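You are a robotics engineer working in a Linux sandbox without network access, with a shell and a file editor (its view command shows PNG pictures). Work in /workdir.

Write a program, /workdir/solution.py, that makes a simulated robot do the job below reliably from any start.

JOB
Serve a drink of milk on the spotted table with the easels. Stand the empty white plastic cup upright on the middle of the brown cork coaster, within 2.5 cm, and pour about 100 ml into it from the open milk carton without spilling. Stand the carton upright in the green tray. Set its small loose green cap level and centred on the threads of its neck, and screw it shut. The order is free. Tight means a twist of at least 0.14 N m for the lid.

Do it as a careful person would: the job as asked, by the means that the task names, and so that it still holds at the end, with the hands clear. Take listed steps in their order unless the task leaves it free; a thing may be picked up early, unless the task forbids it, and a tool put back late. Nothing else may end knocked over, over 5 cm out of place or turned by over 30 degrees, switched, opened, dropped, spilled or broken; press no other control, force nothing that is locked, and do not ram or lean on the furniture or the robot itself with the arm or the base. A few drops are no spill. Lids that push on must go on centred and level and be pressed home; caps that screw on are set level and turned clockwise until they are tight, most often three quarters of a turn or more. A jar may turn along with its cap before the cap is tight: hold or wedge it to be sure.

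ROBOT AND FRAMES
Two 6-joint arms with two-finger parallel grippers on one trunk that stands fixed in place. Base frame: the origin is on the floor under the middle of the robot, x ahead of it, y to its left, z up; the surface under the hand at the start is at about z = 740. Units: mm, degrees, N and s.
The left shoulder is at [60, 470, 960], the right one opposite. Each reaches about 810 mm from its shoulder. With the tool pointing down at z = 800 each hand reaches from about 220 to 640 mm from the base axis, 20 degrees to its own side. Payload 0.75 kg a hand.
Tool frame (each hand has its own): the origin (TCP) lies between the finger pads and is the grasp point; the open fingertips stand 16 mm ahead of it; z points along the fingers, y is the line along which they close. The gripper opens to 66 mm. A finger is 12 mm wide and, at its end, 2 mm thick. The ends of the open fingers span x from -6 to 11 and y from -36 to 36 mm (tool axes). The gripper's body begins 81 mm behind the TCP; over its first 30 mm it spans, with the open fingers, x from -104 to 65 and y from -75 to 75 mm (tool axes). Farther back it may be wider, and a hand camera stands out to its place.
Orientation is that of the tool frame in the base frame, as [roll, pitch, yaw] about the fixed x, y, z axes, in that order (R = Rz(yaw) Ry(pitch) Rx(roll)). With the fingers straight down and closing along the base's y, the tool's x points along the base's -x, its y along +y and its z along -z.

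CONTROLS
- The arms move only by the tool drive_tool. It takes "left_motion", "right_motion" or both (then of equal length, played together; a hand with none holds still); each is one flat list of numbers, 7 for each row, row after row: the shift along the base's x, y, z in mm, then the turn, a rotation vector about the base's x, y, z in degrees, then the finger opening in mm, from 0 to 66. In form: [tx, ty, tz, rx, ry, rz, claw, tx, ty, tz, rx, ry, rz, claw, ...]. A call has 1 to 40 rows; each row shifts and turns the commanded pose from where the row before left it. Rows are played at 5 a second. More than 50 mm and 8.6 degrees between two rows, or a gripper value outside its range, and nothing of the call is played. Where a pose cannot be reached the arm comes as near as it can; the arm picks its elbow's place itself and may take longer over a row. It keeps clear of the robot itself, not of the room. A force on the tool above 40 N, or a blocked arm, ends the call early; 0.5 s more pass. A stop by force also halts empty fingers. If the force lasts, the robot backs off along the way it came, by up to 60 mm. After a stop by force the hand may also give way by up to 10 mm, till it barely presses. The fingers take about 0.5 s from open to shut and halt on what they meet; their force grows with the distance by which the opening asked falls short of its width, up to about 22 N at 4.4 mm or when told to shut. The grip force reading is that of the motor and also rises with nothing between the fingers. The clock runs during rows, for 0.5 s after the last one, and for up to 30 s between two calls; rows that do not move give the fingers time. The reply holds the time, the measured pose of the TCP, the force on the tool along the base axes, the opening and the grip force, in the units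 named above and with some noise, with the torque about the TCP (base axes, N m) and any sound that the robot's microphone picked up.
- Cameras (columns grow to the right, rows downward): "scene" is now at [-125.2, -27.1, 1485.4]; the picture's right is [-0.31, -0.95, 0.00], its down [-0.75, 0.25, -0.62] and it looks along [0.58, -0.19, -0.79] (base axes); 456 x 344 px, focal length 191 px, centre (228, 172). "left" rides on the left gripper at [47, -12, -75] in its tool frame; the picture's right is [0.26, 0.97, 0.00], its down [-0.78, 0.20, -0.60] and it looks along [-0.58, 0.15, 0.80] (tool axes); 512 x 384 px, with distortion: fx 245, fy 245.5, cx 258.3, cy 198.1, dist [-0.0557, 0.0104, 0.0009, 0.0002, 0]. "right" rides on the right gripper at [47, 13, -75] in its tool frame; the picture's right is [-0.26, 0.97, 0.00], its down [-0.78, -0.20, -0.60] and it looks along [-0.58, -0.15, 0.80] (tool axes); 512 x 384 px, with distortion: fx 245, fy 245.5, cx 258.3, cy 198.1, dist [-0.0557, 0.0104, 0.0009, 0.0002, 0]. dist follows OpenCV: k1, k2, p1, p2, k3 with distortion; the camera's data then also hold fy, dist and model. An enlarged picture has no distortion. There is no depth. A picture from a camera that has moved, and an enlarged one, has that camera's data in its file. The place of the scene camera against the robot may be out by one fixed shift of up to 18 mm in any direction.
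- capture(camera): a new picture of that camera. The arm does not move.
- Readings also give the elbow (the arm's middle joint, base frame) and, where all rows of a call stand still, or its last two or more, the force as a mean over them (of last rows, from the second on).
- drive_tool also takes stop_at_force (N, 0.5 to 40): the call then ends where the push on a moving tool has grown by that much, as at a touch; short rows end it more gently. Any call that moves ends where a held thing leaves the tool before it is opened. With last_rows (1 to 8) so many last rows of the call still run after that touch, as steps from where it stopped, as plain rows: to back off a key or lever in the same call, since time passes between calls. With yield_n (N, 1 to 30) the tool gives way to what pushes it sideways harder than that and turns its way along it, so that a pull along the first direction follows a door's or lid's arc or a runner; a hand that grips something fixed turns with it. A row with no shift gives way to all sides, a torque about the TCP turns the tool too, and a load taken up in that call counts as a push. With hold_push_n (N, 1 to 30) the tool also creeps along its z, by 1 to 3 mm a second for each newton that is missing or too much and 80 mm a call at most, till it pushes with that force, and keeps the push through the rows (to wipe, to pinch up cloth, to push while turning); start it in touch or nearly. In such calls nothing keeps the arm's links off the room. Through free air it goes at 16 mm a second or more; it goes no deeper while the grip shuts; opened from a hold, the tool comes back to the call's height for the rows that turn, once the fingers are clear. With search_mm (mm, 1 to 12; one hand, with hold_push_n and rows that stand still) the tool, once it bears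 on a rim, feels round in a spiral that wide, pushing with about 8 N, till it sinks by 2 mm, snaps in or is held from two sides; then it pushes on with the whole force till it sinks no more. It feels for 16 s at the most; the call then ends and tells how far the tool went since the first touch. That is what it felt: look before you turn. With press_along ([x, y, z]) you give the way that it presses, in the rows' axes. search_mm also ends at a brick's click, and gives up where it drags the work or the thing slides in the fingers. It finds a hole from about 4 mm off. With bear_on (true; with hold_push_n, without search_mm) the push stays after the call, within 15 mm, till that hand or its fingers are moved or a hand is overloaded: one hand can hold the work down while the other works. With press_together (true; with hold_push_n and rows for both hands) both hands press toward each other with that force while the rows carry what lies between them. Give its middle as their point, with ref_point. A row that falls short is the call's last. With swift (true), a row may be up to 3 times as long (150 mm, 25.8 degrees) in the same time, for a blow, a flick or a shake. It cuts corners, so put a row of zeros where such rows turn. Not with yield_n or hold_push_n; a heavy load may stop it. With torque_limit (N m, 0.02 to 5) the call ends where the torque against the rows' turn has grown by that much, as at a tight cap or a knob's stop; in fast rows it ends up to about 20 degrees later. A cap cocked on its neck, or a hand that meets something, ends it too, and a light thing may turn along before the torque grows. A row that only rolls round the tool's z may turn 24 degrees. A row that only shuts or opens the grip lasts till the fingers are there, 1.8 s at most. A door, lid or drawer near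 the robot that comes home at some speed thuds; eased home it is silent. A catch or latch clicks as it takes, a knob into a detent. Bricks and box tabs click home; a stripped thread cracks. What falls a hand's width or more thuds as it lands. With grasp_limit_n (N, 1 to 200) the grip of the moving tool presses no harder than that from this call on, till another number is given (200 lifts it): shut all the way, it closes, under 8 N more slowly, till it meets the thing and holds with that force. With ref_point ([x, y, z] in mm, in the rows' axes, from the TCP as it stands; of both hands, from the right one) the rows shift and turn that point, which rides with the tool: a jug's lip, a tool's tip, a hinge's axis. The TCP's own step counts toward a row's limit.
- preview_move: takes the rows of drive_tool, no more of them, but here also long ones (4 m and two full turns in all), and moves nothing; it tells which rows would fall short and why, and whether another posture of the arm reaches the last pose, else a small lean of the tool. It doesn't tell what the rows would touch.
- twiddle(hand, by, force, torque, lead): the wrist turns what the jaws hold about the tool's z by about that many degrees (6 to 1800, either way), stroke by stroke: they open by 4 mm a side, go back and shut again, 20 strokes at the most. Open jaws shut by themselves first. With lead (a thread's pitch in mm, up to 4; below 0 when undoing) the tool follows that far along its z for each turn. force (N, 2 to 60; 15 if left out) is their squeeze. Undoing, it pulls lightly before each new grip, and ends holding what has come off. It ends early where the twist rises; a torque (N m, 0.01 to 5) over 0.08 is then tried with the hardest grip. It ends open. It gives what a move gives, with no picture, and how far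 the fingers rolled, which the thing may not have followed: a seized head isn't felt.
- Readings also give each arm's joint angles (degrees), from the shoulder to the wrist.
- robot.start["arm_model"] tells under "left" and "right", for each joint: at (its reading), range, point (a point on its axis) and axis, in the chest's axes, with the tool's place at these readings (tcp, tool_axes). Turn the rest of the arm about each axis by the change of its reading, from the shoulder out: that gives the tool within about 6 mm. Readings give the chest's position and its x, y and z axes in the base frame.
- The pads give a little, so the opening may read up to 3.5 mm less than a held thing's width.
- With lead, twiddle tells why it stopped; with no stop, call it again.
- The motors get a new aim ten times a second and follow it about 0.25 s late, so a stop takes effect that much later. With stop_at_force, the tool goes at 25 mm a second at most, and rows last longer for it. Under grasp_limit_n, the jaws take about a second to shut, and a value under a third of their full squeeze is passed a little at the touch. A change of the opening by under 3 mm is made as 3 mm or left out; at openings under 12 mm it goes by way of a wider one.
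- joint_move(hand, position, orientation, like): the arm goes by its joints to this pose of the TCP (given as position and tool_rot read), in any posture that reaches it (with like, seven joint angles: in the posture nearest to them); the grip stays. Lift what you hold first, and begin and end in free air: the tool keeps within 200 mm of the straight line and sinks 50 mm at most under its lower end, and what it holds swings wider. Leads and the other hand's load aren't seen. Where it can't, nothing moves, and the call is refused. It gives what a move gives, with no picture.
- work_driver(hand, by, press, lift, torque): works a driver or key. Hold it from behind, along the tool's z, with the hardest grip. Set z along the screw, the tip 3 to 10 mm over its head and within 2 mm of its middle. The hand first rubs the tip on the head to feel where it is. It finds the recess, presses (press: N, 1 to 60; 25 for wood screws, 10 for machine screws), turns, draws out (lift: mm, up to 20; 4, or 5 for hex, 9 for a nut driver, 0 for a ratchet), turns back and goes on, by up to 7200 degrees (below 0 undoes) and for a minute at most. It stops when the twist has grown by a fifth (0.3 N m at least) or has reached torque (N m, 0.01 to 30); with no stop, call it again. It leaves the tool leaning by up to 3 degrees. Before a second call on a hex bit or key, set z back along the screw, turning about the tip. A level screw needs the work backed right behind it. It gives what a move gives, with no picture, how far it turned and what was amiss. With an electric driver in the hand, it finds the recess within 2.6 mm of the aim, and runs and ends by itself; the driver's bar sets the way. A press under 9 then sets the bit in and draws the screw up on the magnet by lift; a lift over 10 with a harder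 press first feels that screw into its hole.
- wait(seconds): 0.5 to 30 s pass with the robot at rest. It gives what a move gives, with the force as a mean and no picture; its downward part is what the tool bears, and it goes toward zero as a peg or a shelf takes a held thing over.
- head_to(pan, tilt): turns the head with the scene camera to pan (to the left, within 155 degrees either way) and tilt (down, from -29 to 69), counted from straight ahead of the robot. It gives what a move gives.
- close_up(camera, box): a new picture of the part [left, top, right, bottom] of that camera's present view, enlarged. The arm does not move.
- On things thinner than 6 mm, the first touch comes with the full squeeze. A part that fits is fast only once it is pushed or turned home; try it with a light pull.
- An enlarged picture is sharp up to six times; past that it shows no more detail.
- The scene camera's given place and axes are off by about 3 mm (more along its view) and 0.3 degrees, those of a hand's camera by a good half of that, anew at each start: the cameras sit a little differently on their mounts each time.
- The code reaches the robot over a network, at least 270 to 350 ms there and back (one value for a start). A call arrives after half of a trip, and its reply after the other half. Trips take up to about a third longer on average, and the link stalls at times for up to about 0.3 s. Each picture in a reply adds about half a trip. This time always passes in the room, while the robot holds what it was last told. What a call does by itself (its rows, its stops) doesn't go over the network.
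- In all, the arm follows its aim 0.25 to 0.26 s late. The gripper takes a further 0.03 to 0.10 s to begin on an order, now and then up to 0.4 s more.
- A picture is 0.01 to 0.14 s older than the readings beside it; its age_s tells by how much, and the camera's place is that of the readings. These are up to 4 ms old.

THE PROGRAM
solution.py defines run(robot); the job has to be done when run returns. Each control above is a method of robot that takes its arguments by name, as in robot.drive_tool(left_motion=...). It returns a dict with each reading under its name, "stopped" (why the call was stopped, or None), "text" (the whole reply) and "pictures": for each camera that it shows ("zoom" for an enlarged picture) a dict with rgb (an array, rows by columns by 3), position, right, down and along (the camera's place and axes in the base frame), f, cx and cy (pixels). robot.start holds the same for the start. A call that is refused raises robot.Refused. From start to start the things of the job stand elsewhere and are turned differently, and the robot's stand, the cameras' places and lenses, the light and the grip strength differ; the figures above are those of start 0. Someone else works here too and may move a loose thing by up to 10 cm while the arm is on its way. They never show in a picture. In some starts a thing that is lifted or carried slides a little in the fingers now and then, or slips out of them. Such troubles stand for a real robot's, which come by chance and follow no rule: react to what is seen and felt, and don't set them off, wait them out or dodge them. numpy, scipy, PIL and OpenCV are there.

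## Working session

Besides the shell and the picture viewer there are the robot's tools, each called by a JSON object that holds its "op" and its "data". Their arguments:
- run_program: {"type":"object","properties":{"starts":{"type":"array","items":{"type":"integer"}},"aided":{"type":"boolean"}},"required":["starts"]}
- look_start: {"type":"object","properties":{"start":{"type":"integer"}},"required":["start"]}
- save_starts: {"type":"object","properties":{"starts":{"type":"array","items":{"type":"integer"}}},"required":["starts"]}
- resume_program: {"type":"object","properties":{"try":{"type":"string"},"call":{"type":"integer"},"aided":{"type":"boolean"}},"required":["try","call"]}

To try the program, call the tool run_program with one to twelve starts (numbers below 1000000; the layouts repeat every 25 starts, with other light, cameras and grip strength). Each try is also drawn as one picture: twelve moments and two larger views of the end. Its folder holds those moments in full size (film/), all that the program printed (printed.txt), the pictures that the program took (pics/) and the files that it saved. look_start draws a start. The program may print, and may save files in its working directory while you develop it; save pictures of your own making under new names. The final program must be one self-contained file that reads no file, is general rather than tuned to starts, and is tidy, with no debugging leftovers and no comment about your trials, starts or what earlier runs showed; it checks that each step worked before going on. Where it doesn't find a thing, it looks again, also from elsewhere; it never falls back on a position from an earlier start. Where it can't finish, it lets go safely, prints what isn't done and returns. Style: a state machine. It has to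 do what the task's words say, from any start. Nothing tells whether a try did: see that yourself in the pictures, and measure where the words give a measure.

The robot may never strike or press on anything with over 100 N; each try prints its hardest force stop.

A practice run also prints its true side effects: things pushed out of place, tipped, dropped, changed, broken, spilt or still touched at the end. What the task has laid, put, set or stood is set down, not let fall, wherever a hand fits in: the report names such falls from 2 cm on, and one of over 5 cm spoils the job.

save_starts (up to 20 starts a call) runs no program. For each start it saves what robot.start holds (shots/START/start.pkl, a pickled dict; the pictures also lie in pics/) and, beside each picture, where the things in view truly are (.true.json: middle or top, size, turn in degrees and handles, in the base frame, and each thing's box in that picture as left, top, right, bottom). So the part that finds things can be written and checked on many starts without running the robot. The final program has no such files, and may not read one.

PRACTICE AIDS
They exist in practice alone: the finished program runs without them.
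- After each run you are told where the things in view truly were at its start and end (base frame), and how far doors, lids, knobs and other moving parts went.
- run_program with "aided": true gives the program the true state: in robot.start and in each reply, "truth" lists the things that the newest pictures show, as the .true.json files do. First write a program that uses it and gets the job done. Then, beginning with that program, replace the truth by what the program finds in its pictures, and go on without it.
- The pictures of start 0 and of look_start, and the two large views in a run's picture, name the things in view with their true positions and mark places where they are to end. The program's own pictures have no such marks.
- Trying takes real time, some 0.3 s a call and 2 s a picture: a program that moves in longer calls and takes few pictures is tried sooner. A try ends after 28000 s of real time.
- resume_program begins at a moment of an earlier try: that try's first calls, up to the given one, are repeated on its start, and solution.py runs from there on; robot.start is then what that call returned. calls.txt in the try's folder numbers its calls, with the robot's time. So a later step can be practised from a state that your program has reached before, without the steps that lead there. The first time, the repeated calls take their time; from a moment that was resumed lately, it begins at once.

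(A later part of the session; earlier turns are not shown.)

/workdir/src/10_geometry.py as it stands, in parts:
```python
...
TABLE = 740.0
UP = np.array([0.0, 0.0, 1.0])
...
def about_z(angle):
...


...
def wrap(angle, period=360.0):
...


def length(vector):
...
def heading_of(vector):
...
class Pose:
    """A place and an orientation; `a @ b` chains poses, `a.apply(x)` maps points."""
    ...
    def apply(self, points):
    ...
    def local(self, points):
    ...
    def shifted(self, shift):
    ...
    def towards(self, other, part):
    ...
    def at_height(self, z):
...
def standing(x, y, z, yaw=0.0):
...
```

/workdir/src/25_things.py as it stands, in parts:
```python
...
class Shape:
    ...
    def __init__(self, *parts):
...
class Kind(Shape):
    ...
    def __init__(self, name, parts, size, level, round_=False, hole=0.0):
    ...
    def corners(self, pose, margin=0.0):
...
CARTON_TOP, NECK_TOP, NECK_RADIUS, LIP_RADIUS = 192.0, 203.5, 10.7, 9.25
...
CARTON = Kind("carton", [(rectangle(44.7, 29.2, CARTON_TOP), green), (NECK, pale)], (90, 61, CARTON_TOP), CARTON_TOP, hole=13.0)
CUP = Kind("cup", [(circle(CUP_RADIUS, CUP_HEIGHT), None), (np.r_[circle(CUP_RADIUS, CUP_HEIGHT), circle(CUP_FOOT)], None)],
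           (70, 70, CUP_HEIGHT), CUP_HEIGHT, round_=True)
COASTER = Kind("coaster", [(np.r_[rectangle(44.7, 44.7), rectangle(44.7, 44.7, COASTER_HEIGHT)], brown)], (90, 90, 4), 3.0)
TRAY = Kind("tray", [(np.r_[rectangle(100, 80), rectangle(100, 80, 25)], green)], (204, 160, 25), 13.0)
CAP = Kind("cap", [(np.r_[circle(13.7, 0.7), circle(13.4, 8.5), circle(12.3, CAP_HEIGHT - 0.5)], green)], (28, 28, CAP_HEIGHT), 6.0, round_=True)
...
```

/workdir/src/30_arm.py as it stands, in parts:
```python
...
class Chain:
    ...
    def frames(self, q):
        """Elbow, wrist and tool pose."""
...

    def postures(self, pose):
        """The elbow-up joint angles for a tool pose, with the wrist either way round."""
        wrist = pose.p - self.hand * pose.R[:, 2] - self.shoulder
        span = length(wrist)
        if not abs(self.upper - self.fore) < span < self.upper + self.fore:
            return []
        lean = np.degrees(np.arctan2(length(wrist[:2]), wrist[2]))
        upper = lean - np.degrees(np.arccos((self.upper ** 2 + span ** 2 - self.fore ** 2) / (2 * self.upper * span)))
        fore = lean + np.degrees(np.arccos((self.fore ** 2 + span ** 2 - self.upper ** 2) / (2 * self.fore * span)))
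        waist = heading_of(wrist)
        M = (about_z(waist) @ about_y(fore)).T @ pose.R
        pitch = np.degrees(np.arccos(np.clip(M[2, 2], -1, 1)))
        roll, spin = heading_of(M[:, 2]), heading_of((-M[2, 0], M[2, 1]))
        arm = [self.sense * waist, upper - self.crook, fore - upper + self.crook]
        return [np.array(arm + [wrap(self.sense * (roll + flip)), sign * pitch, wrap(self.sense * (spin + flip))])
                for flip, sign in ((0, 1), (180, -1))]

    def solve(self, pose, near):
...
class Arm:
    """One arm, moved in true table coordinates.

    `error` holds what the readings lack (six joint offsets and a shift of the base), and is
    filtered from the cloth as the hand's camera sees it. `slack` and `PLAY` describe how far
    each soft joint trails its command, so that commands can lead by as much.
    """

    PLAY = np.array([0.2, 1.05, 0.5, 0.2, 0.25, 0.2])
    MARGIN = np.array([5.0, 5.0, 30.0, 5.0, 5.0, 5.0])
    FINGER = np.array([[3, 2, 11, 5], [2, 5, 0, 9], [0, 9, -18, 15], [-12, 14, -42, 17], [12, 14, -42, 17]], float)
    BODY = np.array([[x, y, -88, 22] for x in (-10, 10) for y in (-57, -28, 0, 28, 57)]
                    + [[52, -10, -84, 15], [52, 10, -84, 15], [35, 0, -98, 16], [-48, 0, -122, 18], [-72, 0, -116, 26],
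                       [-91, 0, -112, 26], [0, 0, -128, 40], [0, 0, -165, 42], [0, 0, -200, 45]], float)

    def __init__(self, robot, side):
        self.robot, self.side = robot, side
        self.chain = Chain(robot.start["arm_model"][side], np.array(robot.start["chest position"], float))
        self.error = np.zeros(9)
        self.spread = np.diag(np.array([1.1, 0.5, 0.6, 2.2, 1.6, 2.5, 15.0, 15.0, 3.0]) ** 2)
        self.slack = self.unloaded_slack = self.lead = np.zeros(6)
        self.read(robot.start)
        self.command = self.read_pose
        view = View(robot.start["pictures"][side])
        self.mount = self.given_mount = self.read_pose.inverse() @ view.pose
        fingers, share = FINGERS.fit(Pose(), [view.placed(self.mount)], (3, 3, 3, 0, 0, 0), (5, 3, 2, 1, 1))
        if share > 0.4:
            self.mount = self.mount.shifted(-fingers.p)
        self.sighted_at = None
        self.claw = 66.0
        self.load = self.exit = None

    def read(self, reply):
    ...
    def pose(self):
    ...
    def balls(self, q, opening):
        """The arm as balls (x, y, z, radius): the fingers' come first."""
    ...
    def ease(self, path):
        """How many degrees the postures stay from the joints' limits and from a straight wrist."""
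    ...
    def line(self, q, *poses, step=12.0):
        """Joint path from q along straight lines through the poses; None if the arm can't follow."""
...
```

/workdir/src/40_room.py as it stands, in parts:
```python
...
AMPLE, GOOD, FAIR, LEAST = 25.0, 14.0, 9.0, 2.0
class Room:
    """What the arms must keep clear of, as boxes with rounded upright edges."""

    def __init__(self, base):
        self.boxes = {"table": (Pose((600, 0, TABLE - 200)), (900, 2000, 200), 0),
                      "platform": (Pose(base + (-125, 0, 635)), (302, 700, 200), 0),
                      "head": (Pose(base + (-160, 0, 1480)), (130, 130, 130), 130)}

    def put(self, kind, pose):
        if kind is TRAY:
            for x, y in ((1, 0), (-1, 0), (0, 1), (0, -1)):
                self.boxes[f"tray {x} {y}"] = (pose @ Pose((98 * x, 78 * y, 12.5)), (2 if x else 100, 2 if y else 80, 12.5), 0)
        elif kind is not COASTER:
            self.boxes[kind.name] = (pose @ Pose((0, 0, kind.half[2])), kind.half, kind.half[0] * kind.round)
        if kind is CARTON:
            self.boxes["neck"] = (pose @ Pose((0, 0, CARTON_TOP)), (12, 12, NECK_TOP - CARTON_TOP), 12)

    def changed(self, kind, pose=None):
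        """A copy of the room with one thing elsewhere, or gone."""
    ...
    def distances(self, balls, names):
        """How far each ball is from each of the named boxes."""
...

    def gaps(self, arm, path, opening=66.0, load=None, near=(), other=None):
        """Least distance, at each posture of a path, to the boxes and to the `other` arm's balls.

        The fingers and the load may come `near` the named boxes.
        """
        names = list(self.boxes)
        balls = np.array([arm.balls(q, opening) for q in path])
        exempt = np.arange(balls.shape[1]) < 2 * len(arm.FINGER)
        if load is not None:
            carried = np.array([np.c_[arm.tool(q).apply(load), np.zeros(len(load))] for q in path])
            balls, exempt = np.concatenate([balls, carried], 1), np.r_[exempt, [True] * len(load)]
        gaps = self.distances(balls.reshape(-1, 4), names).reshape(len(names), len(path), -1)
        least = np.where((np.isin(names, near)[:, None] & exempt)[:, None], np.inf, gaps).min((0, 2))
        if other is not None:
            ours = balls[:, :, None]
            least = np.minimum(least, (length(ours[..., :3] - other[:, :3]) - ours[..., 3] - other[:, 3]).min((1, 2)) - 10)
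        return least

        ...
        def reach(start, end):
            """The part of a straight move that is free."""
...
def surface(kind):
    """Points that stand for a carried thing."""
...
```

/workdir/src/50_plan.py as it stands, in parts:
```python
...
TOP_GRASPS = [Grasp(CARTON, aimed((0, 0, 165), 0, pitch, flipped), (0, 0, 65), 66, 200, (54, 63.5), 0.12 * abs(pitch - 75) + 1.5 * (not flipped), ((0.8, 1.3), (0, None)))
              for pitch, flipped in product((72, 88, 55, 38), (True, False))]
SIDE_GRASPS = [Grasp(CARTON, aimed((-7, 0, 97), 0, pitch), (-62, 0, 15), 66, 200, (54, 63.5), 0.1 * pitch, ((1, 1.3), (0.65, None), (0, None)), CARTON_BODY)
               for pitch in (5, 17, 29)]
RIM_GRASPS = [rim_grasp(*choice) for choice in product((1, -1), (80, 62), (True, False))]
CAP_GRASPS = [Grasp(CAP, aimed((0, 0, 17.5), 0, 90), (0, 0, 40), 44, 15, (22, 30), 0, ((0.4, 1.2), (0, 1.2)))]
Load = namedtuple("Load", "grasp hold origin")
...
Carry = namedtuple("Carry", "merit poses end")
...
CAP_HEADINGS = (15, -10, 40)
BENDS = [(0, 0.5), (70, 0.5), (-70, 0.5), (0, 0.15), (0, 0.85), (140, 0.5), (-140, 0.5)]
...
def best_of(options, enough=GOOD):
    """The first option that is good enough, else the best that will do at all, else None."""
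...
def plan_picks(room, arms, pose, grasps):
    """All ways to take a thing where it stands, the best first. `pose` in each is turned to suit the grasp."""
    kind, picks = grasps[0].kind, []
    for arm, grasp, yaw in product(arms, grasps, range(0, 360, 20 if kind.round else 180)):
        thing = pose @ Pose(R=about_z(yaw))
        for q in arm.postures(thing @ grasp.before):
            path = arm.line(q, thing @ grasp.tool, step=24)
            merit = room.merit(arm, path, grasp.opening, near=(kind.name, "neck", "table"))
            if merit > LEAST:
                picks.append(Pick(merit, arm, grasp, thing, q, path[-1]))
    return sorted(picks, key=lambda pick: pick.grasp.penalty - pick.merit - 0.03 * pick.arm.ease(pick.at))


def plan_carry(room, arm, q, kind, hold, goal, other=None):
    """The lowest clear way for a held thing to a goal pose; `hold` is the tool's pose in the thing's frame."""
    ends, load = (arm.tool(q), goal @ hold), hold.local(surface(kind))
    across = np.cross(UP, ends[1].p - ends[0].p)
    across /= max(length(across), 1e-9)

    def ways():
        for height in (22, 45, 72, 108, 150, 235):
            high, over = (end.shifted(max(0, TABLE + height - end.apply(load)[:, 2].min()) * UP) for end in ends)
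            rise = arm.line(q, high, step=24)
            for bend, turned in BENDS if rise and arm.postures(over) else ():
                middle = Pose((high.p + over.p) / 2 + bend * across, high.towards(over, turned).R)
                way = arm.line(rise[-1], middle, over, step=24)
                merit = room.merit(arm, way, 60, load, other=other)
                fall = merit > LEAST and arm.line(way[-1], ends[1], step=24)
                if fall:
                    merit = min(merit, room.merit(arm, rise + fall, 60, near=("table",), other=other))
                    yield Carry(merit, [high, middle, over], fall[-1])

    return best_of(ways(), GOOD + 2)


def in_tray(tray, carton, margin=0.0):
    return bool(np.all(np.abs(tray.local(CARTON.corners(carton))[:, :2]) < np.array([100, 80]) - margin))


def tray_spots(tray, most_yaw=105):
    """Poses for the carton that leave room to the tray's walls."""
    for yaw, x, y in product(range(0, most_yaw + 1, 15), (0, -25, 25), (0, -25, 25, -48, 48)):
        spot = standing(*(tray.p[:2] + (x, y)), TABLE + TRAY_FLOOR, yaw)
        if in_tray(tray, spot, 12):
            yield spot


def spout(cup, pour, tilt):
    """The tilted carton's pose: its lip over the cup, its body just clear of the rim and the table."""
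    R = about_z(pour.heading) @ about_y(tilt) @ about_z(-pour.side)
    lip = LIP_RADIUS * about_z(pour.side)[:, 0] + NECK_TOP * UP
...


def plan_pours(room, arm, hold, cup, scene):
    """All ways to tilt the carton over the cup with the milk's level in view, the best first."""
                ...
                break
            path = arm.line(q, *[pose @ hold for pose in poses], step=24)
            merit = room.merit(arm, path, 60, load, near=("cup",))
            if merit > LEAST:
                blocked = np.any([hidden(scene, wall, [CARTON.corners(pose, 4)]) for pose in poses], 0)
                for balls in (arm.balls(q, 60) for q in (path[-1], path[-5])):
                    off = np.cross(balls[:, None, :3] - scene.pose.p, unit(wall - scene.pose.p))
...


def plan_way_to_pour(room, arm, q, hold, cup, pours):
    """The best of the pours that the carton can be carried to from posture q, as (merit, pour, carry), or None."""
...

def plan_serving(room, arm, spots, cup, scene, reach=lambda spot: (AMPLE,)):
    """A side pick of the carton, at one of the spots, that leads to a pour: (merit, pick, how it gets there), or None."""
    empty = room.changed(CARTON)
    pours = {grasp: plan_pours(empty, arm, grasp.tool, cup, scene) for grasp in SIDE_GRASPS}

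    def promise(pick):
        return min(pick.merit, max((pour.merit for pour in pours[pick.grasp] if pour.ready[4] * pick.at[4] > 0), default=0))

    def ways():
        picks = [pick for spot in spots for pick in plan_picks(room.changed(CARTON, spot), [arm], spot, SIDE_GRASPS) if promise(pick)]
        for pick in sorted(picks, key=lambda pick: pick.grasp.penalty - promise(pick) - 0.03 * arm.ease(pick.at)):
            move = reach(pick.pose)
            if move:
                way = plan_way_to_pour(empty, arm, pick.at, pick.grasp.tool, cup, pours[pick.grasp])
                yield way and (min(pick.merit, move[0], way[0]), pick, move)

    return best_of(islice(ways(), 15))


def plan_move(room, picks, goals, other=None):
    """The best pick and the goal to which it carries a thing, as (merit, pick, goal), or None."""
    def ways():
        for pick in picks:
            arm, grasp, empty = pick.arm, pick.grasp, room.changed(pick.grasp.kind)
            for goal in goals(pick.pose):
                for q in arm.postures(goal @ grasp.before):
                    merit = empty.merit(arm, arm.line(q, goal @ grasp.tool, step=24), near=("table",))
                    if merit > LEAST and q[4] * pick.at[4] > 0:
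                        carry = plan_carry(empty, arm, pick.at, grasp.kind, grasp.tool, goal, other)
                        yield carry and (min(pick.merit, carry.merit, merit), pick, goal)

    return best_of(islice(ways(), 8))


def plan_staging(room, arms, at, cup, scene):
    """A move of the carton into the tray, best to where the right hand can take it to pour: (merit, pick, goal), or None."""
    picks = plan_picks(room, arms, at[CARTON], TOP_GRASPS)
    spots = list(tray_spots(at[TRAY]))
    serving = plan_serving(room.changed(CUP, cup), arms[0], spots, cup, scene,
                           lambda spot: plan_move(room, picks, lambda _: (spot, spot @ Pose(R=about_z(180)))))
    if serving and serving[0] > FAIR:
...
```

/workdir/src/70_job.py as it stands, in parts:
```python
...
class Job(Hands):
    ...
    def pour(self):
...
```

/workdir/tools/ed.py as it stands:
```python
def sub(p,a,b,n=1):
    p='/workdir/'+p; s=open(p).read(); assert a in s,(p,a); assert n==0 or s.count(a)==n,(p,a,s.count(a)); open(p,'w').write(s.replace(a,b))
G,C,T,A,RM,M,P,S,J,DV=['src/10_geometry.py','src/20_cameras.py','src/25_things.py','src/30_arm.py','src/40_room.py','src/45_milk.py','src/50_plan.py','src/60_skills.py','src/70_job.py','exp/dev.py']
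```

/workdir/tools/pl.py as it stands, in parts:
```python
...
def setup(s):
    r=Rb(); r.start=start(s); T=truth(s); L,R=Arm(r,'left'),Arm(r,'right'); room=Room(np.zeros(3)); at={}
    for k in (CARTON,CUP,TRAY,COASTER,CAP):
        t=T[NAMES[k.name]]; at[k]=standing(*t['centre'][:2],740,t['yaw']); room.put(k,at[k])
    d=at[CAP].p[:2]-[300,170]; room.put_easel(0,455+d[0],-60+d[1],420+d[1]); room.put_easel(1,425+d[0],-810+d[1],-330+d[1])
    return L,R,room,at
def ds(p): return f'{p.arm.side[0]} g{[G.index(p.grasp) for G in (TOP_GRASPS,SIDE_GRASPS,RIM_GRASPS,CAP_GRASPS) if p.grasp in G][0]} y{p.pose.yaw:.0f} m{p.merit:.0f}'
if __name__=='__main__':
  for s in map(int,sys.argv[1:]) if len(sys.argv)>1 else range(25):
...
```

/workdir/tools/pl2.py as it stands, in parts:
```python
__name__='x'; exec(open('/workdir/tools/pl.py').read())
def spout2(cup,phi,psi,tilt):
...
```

View /workdir/view/a.png

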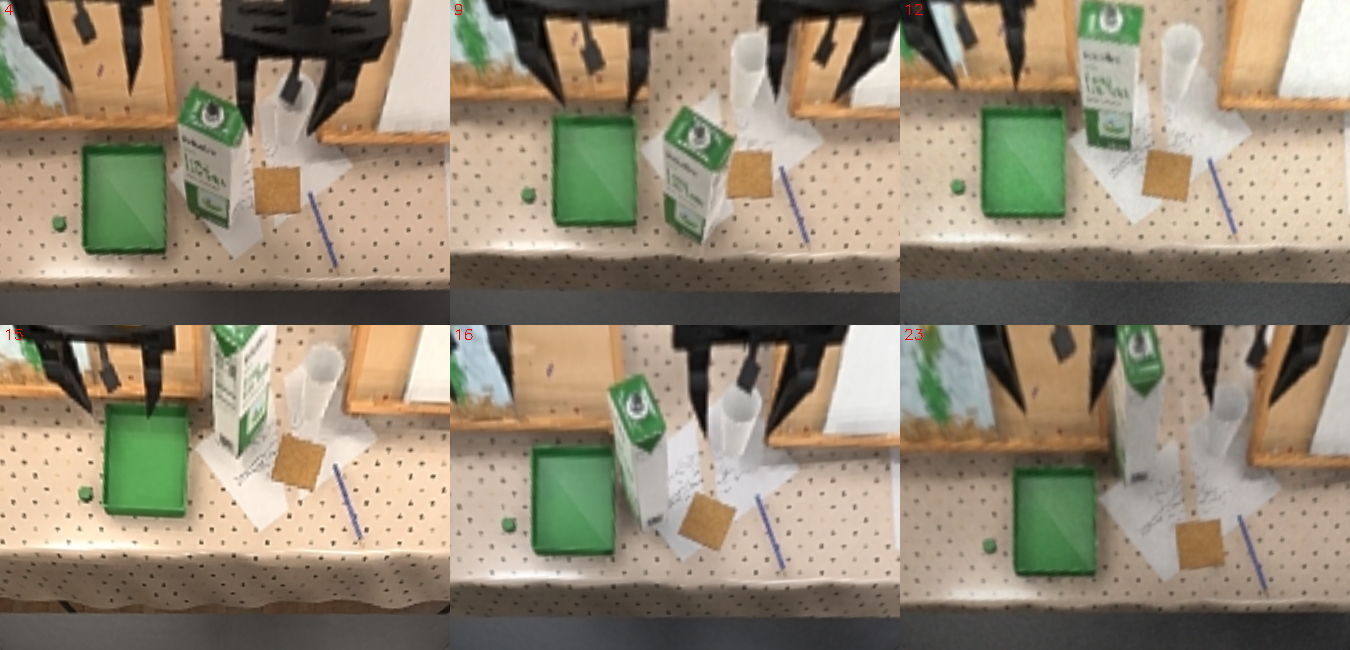

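```bash
cd /workdir && cp -r src /tmp/src_bak_1130 && cat > /tmp/e1.py <<'EOF'
exec(open('/workdir/tools/ed.py').read())
sub('tools/pl.py',"740,t['yaw']); room.put","740,t['yaw']+90*(k is TRAY)); room.put")
# ---- arm
sub(A,"MARGIN = np.array([5.0, 5.0, 30.0, 5.0, 5.0, 5.0])","MARGIN = np.array([5.0, 5.0, 40.0, 5.0, 5.0, 5.0])")
sub(A,"        self.claw = 66.0\n","        self.claw, self.strength = 66.0, 12.4\n")
sub(A,'''    def postures(self, pose):
        return [q for q in self.chain.postures(pose.shifted(-self.error[6:])) if self.ease(q) > 0]
''','''    def burden(self, q):
        """The shoulder's torque in N m with the carton in the hand."""
        elbow, wrist, tool = self.chain.frames(q)
        reaches = (np.array([elbow, wrist, tool.p]) - self.chain.shoulder) @ about_z(self.chain.sense * q[0])[:, 0]
        return reaches @ (8.5, 8.5, 10.0) / 1000

    def reserve(self, path, lifted=True):
        """How easily the arm takes the carton along a path, on the scale of `Room.merit`.

        The shoulder raises only so much, and a stretched arm that draws in takes its own friction for a blow.
        """
        merits = [np.inf]
        for a, b in zip(path, path[1:]):
            rising, folding = b[1] < a[1] - 0.1, b[2] > a[2] + 0.1
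            merits.append(2 * (a[2] - (56 if rising and folding else 46)))
            if rising and lifted:
                merits.append(4 + 20 * (self.strength - self.burden(a)))
        return min(merits)

    def postures(self, pose):
        return [q for q in self.chain.postures(pose.shifted(-self.error[6:])) if self.ease(q) > 0]
''')
# ---- room
sub(RM,'''    def __init__(self, base):
        self.boxes''','''    def __init__(self, base, things):
        self.edge = min(kind.corners(pose)[:, 0].min() for kind, pose in things.items())
        self.boxes''')
sub(RM,'''"""What the arms must keep clear of, as boxes with rounded upright edges."""''','''"""What the arms must keep clear of, as boxes with rounded upright edges; from `edge` on there is surely table."""''')
sub(RM,"        elif kind is not COASTER:\n","        else:\n")
sub(RM,'''    def gaps(self, arm, path,''','''    def floor_gap(self, points):
        """How far points just above the table are from all that stands on it, and from its edge."""
        names = [name for name in self.boxes if name != "table"]
        return min(self.distances(np.c_[points, np.zeros(len(points))], names).min(), points[:, 0].min() - self.edge + GOOD)

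    def gaps(self, arm, path,''')
# ---- plan
s=open('/workdir/'+P).read()
a=s.index('def plan_carry'); b=s.index('def in_tray')
s=s[:a]+'''def lifting(arm, q):
    """How easily the arm lifts the carton from a posture."""
    rise = arm.line(q, arm.tool(q).shifted(45 * UP), step=24)
    return arm.reserve(rise + [rise[-1] - (0, 1, 0, 0, 0, 0)]) if rise else -np.inf


def plan_slide(room, arm, q, load, other):
    """How to draw a carton that stands too far out over the table, until the arm can lift it, as a Carry; or None."""
    start = arm.tool(q)

    def ways():
        yield Carry(lifting(arm, q), [], q)
        for distance, swerve in product((35, 70, 105), (0, 25, -25, 50, -50)):
            end = start.shifted(distance * about_z(heading_of(arm.chain.shoulder - start.p) + swerve)[:, 0] + 3 * UP)
            path = arm.line(q, end, step=24)
            if path:
                skin = [arm.tool(stop).apply(load) for stop in (path[len(path) // 2], path[-1])]
                yield Carry(min(room.merit(arm, path, 60, near=("table",), other=other), room.floor_gap(np.concatenate(skin)),
                                arm.reserve(path, lifted=False), lifting(arm, path[-1])), [end], path[-1])

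    return best_of(ways(), FAIR)


def plan_carry(room, arm, q, kind, hold, goal, other=None):
    """The lowest clear way for a held thing to a goal pose; `hold` is the tool's pose in the thing's frame."""
    load, slide = hold.local(surface(kind)), Carry(AMPLE, [], q)
    if kind is CARTON and arm.tool(q).apply(load)[:, 2].min() < TABLE + 15:
        slide = plan_slide(room, arm, q, load, other)
        if slide is None:
            return None
    ends = arm.tool(slide.end), goal @ hold
    across = np.cross(UP, ends[1].p - ends[0].p)
    across /= max(length(across), 1e-9)

    def ways():
        for height in (22, 45, 72, 108, 150, 235):
            high, over = (end.shifted(max(0, TABLE + height - end.apply(load)[:, 2].min()) * UP) for end in ends)
            rise = arm.line(slide.end, high, step=24)
            for bend, turned in BENDS if rise and arm.postures(over) else ():
                middle = Pose((high.p + over.p) / 2 + bend * across, high.towards(over, turned).R)
                way = arm.line(rise[-1], middle, over, step=24)
                merit = room.merit(arm, way, 60, load, other=other)
                fall = merit > LEAST and arm.line(way[-1], ends[1], step=24)
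                if fall:
                    merit = min(merit, room.merit(arm, rise + fall, 60, near=("table",), other=other),
                                arm.reserve(rise + way + fall) if kind is CARTON else AMPLE)
                    yield Carry(merit, [high, middle, over], fall[-1])

    carry = best_of(ways(), min(GOOD + 2, slide.merit))
    return carry and Carry(min(carry.merit, slide.merit), slide.poses + carry.poses, carry.end)


'''+s[b:]
s=s.replace('''def spout(cup''','''def table_spots(room, at):
    """Poses for the carton on the table between tray and coaster, out of the cup's way."""
    room, skin = room.changed(CARTON), surface(CARTON)
    for yaw, part, x in product(range(0, 106, 15), (0.45, 0.6), (0, -40, 40, -80, 80, -120)):
        spot = standing(*(at[TRAY].towards(at[COASTER], part).p[:2] + (x, 0)), TABLE, yaw)
        if room.floor_gap(spot.apply(skin)) > GOOD and length((spot.p - at[CUP].p)[:2]) > 130:
            yield spot


def spout(cup''')
s=s.replace('''            merit = room.merit(arm, path, 60, load, near=("cup",))
            if merit > LEAST:
''','''            merit = room.merit(arm, path, 60, load, near=("cup",))
            if merit > LEAST:
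                merit = min(merit, arm.reserve(path + path[::-1]))
''')
a=s.index('def plan_serving'); 
s=s[:a]+'''def plan_serving(room, arm, spots, cup, scene, reach=lambda spot: (AMPLE,)):
    """A side pick of the carton, at one of the spots, that leads to a pour: (merit, pick, how it gets there), or None."""
    empty = room.changed(CARTON).changed(CUP, cup)
    pours = {grasp: plan_pours(empty, arm, grasp.tool, cup, scene) for grasp in SIDE_GRASPS}

    def promise(pick):
        return min(pick.merit, max((pour.merit for pour in pours[pick.grasp] if pour.ready[4] * pick.at[4] > 0), default=0))

    def ways():
        picks = [pick for spot in spots for pick in plan_picks(empty.changed(CARTON, spot), [arm], spot, SIDE_GRASPS) if promise(pick)]
        for pick in sorted(picks, key=lambda pick: pick.grasp.penalty - min(promise(pick), lifting(arm, pick.at)) - 0.03 * arm.ease(pick.at))[:60]:
            move = reach(pick.pose)
            if move:
                way = plan_way_to_pour(empty, arm, pick.at, pick.grasp.tool, cup, pours[pick.grasp])
                yield way and (min(pick.merit, move[0], way[0]), pick, move)

    return best_of(islice(ways(), 15))


def plan_move(room, picks, goals, other=None):
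    """The best pick and the goal to which it carries a thing, as (merit, pick, goal), or None."""
    def ways():
        for pick in picks:
            arm, grasp, empty = pick.arm, pick.grasp, room.changed(pick.grasp.kind)
            for goal in goals(pick.pose):
                for q in arm.postures(goal @ grasp.before):
                    merit = q[4] * pick.at[4] > 0 and empty.merit(arm, arm.line(q, goal @ grasp.tool, step=24), near=("table", "coaster"))
                    if merit > LEAST:
                        carry = plan_carry(empty, arm, pick.at, grasp.kind, grasp.tool, goal, other)
                        yield carry and (min(pick.merit, carry.merit, merit), pick, goal)

    return best_of(islice(ways(), 8))


def carton_picks(room, arms, pose):
    """The ways to take the carton and move it, best from above."""
    picks = plan_picks(room, arms, pose, TOP_GRASPS) + plan_picks(room, arms, pose, SIDE_GRASPS)
    merits = {id(pick): plan_slide(room.changed(CARTON), pick.arm, pick.at, pick.grasp.tool.local(surface(CARTON)), None) for pick in picks}
    return sorted((pick for pick in picks if merits[id(pick)]), key=lambda pick: -min(merits[id(pick)].merit, pick.merit, GOOD))


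def either_way(spots):
    return [spot @ Pose(R=about_z(yaw)) for spot in spots for yaw in (0, 180)]


def plan_staging(room, arms, at, cup, scene):
    """A move of the carton to where the right hand can take it to pour: (merit, pick, goal), or None."""
    picks = carton_picks(room, arms, at[CARTON])
    plans = (plan_serving(room, arms[0], spots, cup, scene, lambda spot: plan_move(room, picks, lambda _: either_way([spot])))
             for spots in (tray_spots(at[TRAY]), table_spots(room, at)))
    serving = best_of(plans, FAIR + 2)
    return serving and (serving[0], *serving[2][1:])


def plan_storing(room, arms, at):
    """Any move of the carton into the tray: (merit, pick, goal), or None."""
    spots = either_way(tray_spots(at[TRAY], 165))
    return plan_move(room, carton_picks(room, arms, at[CARTON]), lambda pose: sorted(spots, key=lambda spot: abs(wrap(spot.yaw - pose.yaw)))[::5])


def over_neck(carton):
    """Poses for the cap from which it goes straight down onto the neck."""
    return [standing(*carton.apply((NECK_TOP + 25) * UP), heading) for heading in CAP_HEADINGS]


def plan_stands(room, arms, at):
    """Places in the tray where the right hand can hold the carton while the left one caps it, the best first."""
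    (right, left), stands = arms, []
    grasp, hold, _ = right.load
    for spot in tray_spots(at[TRAY]):
        there = room.changed(CARTON, spot)
        capping = left.postures(over_neck(spot)[0] @ CAP_GRASPS[0].tool)
        for q in right.postures(spot @ hold):
            merit = there.merit(right, right.line(q, (spot @ hold).shifted(spot.R @ grasp.way), step=24), near=("carton", "table"))
            if merit > LEAST and q[4] * right.q[4] > 0 and capping:
                seated = left.chain.solve(left.chain.tool(capping[0]).shifted(-25 * UP), capping[0])
                rolls = [np.r_[seated[:5], roll] for roll in range(-180, 180, 20)]
                merit = min(merit, there.gaps(left, rolls, 38, near=("carton", "neck"), other=right.balls(q, 60)).min(),
                            2 * left.ease(capping[0]) + 4, right.reserve([q, q]))
                off_cap = length(CARTON.corners(spot)[:, :2] - at[CAP].p[:2]).min() - 85 if CAP in at else AMPLE
                stands.append((min(merit, off_cap, GOOD + 6) + 0.02 * min(off_cap, 50) + 0.03 * right.ease(q), spot))
    return [spot for _, spot in sorted(stands, key=lambda stand: -stand[0])[:12]]
'''
s=s.replace("for yaw, x, y in product(range(0, most_yaw + 1, 15), (0, -25, 25), (0, -25, 25, -48, 48)):","for yaw, x, y in product(range(0, most_yaw + 1, 15), (0, -18, 18, -36, 36), (0, -15, 15, -30, 30)):")
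s=s.replace('near=(kind.name, "neck", "table"))','near=(kind.name, "neck", "table", "coaster"))')
open('/workdir/'+P,'w').write(s)
sub('tools/pl.py',"room=Room(np.zeros(3)); at={}","at={}")
sub('tools/pl.py',"; room.put(k,at[k])\n","\n    room=Room(np.zeros(3),at)\n    for k in at: room.put(k,at[k])\n")
s=open('/workdir/tools/pl.py').read()
s=s[:s.index("if __name__")]+'''def gname(g): return [n+str(G.index(g)) for n,G in zip('TSRC',(TOP_GRASPS,SIDE_GRASPS,RIM_GRASPS,CAP_GRASPS)) if g in G][0]
def ds(p): return f'{p.arm.side[0]}{gname(p.grasp)} y{p.pose.yaw:.0f} m{p.merit:.0f} q2={p.at[2]:.0f}'
if __name__=='__main__':
  for s in map(int,sys.argv[1:]) if len(sys.argv)>1 else range(25):
    L,R,room,at=setup(s); t0=time.time(); cup=at[COASTER].at_height(744); txt=''
    def cupmove(): return plan_move(room,plan_picks(room,[R,L],at[CUP],RIM_GRASPS),lambda p:[standing(*cup.p,p.yaw+a) for a in (0,-40,40)])
    for i in range(3):
        m=cupmove(); sv=plan_serving(room,R,[at[CARTON]],cup,SC)
        txt+=f' [cup {m and (round(m[0]),ds(m[1]))} serve {sv and (round(sv[0]),ds(sv[1]))}]'
        if m and sv and min(m[0],sv[0])>GOOD-4*i: break
        mv=plan_staging(room,[R,L],at,cup,SC)
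        if not mv: txt+=' NO STAGING'; break
        c=plan_carry(room.changed(CARTON),mv[1].arm,mv[1].at,CARTON,mv[1].grasp.tool,mv[2])
        at[CARTON]=mv[2]; room=room.changed(CARTON,mv[2])
        txt+=f' stage {mv[0]:.0f} {ds(mv[1])} {"SLIDE" if len(c.poses)>3 else ""} -> {(mv[2].p-at[TRAY].p).round()}'
    if sv:
        p=sv[1]; room=room.changed(CUP,cup).changed(CARTON); at[CUP]=cup; hold=p.grasp.tool
        w=plan_way_to_pour(room,R,p.at,hold,cup,plan_pours(room,R,hold,cup,SC)); R.read_q=w[1].ready; R.load=Load(p.grasp,hold,None)
        txt+=f' pour h{w[1].heading} s{w[1].side} {"SLIDE" if len(w[2].poses)>3 else ""}'
        b=best_of(c and (c.merit,c,g) for c,g in ((plan_carry(room,R,R.q,CARTON,hold,g),g) for g in plan_stands(room,[R,L],at)))
        txt+=f' stand {b and (round(b[0]),(b[2].p-at[TRAY].p)[:2].round(),round(b[2].yaw),round(b[1].end[2]))}'
        if b:
            room=room.changed(CARTON,b[2]); o=R.balls(b[1].end,60)
            m=plan_move(room,plan_picks(room,[L],at[CAP],CAP_GRASPS),lambda _:over_neck(b[2]),o); txt+=f' cap {m and round(m[0])}'
    print(s,txt,f'{time.time()-t0:.0f}s',flush=True)
'''
open('/workdir/tools/pl.py','w').write(s)
EOF
python /tmp/e1.py && (python tools/pl.py 0 1 2 3 4 5 6 7 8 9 10 11 12 > /tmp/p1.txt 2>&1 & python tools/pl.py 13 14 15 16 17 18 19 20 21 22 23 24 > /tmp/p2.txt 2>&1; wait; cat /tmp/p1.txt /tmp/p2.txt)
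```

```text
0  [cup (11, 'rR1 y-23 m16 q2=58') serve (14, 'rS1 y52 m14 q2=134')] stage 16 rT1 y52 m25 q2=99  -> [  0. -15.   4.] [cup (18, 'rR4 y-123 m25 q2=69') serve (16, 'rS0 y90 m25 q2=105')] pour h175 s60  stand (18, array([  0., -15.]), 105, 93) cap None 25s
1  [cup (18, 'rR0 y106 m25 q2=66') serve (11, 'rS2 y55 m11 q2=122')] stage 14 rT1 y55 m25 q2=86  -> [ -35. -168.    0.] [cup (18, 'rR0 y126 m25 q2=64') serve (14, 'rS1 y30 m14 q2=116')] pour h70 s30  stand (22, array([-36., -15.]), 90, 81) cap 16 26s
2  [cup (18, 'rR0 y170 m25 q2=98') serve None] stage 16 rT5 y-14 m20 q2=85  -> [-36. -15.   4.] [cup (18, 'rR0 y170 m25 q2=98') serve (16, 'rS1 y75 m21 q2=107')] pour h175 s60  stand (20, array([ 18., -15.]), 30, 90) cap 19 17s
3  [cup (18, 'rR4 y-25 m25 q2=76') serve None] stage 16 rT0 y135 m25 q2=103  -> [ 18. -15.   4.] [cup (18, 'rR4 y-25 m25 q2=76') serve (16, 'rS1 y90 m21 q2=102')] pour h55 s30  stand (16, array([ 18., -15.]), 90, 102) cap None 11s
4  [cup (18, 'rR0 y77 m25 q2=75') serve (7, 'rS2 y65 m10 q2=107')] stage 18 rT5 y65 m20 q2=85  -> [ -25. -178.    0.] [cup (17, 'rR0 y77 m25 q2=75') serve (18, 'rS1 y30 m18 q2=106')] pour h85 s30  stand (14, array([  0., -15.]), 75, 67) cap 19 18s
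5  [cup (18, 'rR4 y-11 m25 q2=98') serve None] stage 19 rT0 y-176 m25 q2=82  -> [  0. -15.   4.] [cup (18, 'rR4 y-51 m25 q2=97') serve (19, 'rS0 y105 m25 q2=103')] pour h190 s30  stand (19, array([ 36., -15.]), 105, 96) cap None 15s
6  [cup (22, 'rR4 y-69 m25 q2=103') serve None] stage 20 rT1 y117 m25 q2=111  -> [-18. -15.   4.] [cup (18, 'rR4 y-69 m25 q2=103') serve (20, 'rS0 y75 m25 q2=114')] pour h250 s-30  stand (20, array([  0., -15.]), 75, 112) cap None 16s
7  [cup (18, 'rR0 y-179 m25 q2=92') serve None] stage 20 rT0 y-144 m25 q2=76  -> [  0. -15.   4.] [cup (18, 'rR4 y-79 m25 q2=103') serve (23, 'rS0 y105 m25 q2=93')] pour h85 s-30  stand (25, array([  0., -15.]), 105, 93) cap None 17s
8  [cup (25, 'rR0 y85 m25 q2=66') serve None] stage 20 rT1 y46 m25 q2=81  -> [ -28. -130.    0.] [cup (18, 'rR0 y85 m25 q2=66') serve (21, 'rS1 y0 m21 q2=92')] pour h70 s30  stand (19, array([-36., -15.]), 90, 83) cap None 28s
9  [cup (18, 'rR0 y89 m25 q2=56') serve (8, 'rS2 y57 m11 q2=124')] stage 18 rT1 y57 m25 q2=88  -> [ -36. -179.    0.] [cup (18, 'rR0 y89 m25 q2=56') serve (18, 'rS1 y15 m21 q2=105')] pour h70 s30  stand (17, array([-36., -15.]), 90, 70) cap 16 16s
10  [cup (21, 'rR4 y-38 m25 q2=64') serve None] stage 19 rT1 y99 m25 q2=85  -> [  69. -174.    0.] [cup (23, 'rR5 y-18 m23 q2=65') serve (19, 'rS1 y0 m21 q2=91')] pour h70 s30  stand (17, array([ 18., -15.]), 30, 75) cap 19 22s
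11  [cup (18, 'rR4 y-28 m25 q2=75') serve None] stage 16 rT0 y-172 m25 q2=95  -> [-36. -15.   4.] [cup (18, 'rR4 y-28 m25 q2=75') serve (16, 'rS0 y75 m25 q2=110')] pour h250 s-30  stand (17, array([-36., -15.]), 90, 102) cap None 10s
12  [cup (16, 'rR2 y71 m16 q2=65') serve (5, 'rS2 y82 m7 q2=70')] stage 12 rS1 y82 m12 q2=73 SLIDE -> [ -47. -167.    0.] [cup (17, 'rR3 y51 m25 q2=63') serve (21, 'rS1 y30 m21 q2=101')] pour h85 s30  stand (12, array([-36., -15.]), 75, 64) cap 19 72s
13  [cup (11, 'rR5 y-108 m14 q2=72') serve None] stage 14 rT6 y107 m14 q2=74  -> [0. 0. 4.] [cup (15, 'rR2 y-28 m25 q2=66') serve (19, 'rS1 y75 m21 q2=109')] pour h190 s90  stand (19, array([18.,  0.]), 45, 107) cap None 34s
14  [cup (18, 'rR0 y176 m25 q2=91') serve None] stage 15 rT5 y107 m20 q2=118  -> [ 18. -15.   4.] [cup (18, 'rR4 y-44 m25 q2=99') serve (15, 'rS1 y75 m21 q2=106')] pour h220 s30  stand (15, array([ 36., -15.]), 105, 87) cap 8 20s
15  [cup (18, 'rR0 y88 m25 q2=55') serve None] stage 13 lS1 y-38 m17 q2=70 SLIDE -> [ -37. -134.    0.] [cup (18, 'rR0 y88 m25 q2=55') serve (13, 'rS1 y0 m14 q2=68')] pour h70 s30 SLIDE stand (8, array([-36., -15.]), 75, 60) cap None 24s
16  [cup (18, 'rR0 y96 m25 q2=66') serve (7, 'rS2 y23 m11 q2=81')] stage 7 lT6 y23 m14 q2=65 SLIDE -> [  21. -157.    0.] [cup (18, 'rR0 y96 m25 q2=66') serve (7, 'rS2 y15 m8 q2=77')] stage 7 lT6 y15 m14 q2=64 SLIDE -> [  21. -157.    0.] [cup (18, 'rR0 y96 m25 q2=66') serve (7, 'rS2 y15 m8 q2=77')] pour h85 s30 SLIDE stand (14, array([-36., -15.]), 75, 58) cap 5 100s
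17  [cup (18, 'rR2 y69 m25 q2=91') serve (11, 'rS2 y11 m11 q2=97')] stage 15 rT4 y11 m20 q2=81  -> [  47. -165.    0.] [cup (18, 'rR2 y69 m25 q2=91') serve (15, 'rS1 y0 m15 q2=90')] pour h85 s30  stand (19, array([ 18., -15.]), 30, 75) cap 19 34s
18  [cup (18, 'rR0 y85 m25 q2=90') serve (11, 'rS2 y18 m11 q2=109')] stage 17 rT5 y18 m20 q2=91  -> [-36. -15.   4.] [cup (18, 'rR0 y85 m25 q2=90') serve (18, 'rS1 y75 m21 q2=107')] pour h190 s60  stand (20, array([ 18., -15.]), 30, 90) cap 19 13s
19  [cup (18, 'rR4 y-21 m25 q2=65') serve None] stage 15 rT4 y100 m20 q2=101  -> [-36. -15.   4.] [cup (18, 'rR4 y-21 m25 q2=65') serve (15, 'rS1 y75 m21 q2=100')] pour h250 s-30  stand (20, array([ 18., -15.]), 30, 85) cap None 12s
20  [cup (25, 'rR0 y155 m25 q2=74') serve (13, 'rS1 y-40 m13 q2=72')] stage 20 rT0 y140 m25 q2=75  -> [-36. -15.   4.] [cup (18, 'rR0 y95 m25 q2=87') serve (21, 'rS1 y105 m21 q2=101')] pour h55 s30  stand (20, array([18.,  0.]), 30, 100) cap None 13s
21  [cup (20, 'rR4 y-48 m25 q2=90') serve None] stage 18 rT0 y-171 m25 q2=89  -> [-18. -15.   4.] [cup (18, 'rR4 y-28 m25 q2=91') serve (18, 'rS0 y105 m25 q2=97')] pour h190 s30  stand (18, array([  0., -15.]), 105, 93) cap None 12s
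22  [cup (15, 'rR4 y-86 m25 q2=89') serve (14, 'rS1 y117 m14 q2=125')] stage 20 rT0 y117 m25 q2=115  -> [-36. -15.   4.] [cup (18, 'rR4 y-86 m25 q2=89') serve (20, 'rS1 y105 m21 q2=101')] pour h55 s30  stand (20, array([18.,  0.]), 30, 100) cap None 13s
23  [cup (18, 'rR5 y-81 m25 q2=69') serve (13, 'rS1 y12 m21 q2=82')] stage 13 rS1 y12 m21 q2=82 SLIDE -> [  18. -170.    0.] [cup (15, 'rR4 y-101 m25 q2=59') serve (16, 'rS1 y0 m16 q2=90')] pour h85 s30  stand (19, array([-36., -15.]), 90, 81) cap 16 56s
24  [cup (13, 'rR5 y-74 m13 q2=103') serve None] stage 20 rT5 y107 m20 q2=101  -> [ 18. -15.   4.] [cup (17, 'rR2 y-14 m25 q2=94') serve (21, 'rS1 y75 m21 q2=106')] pour h205 s30  stand (25, array([ 36., -15.]), 105, 87) cap 8 20s
```

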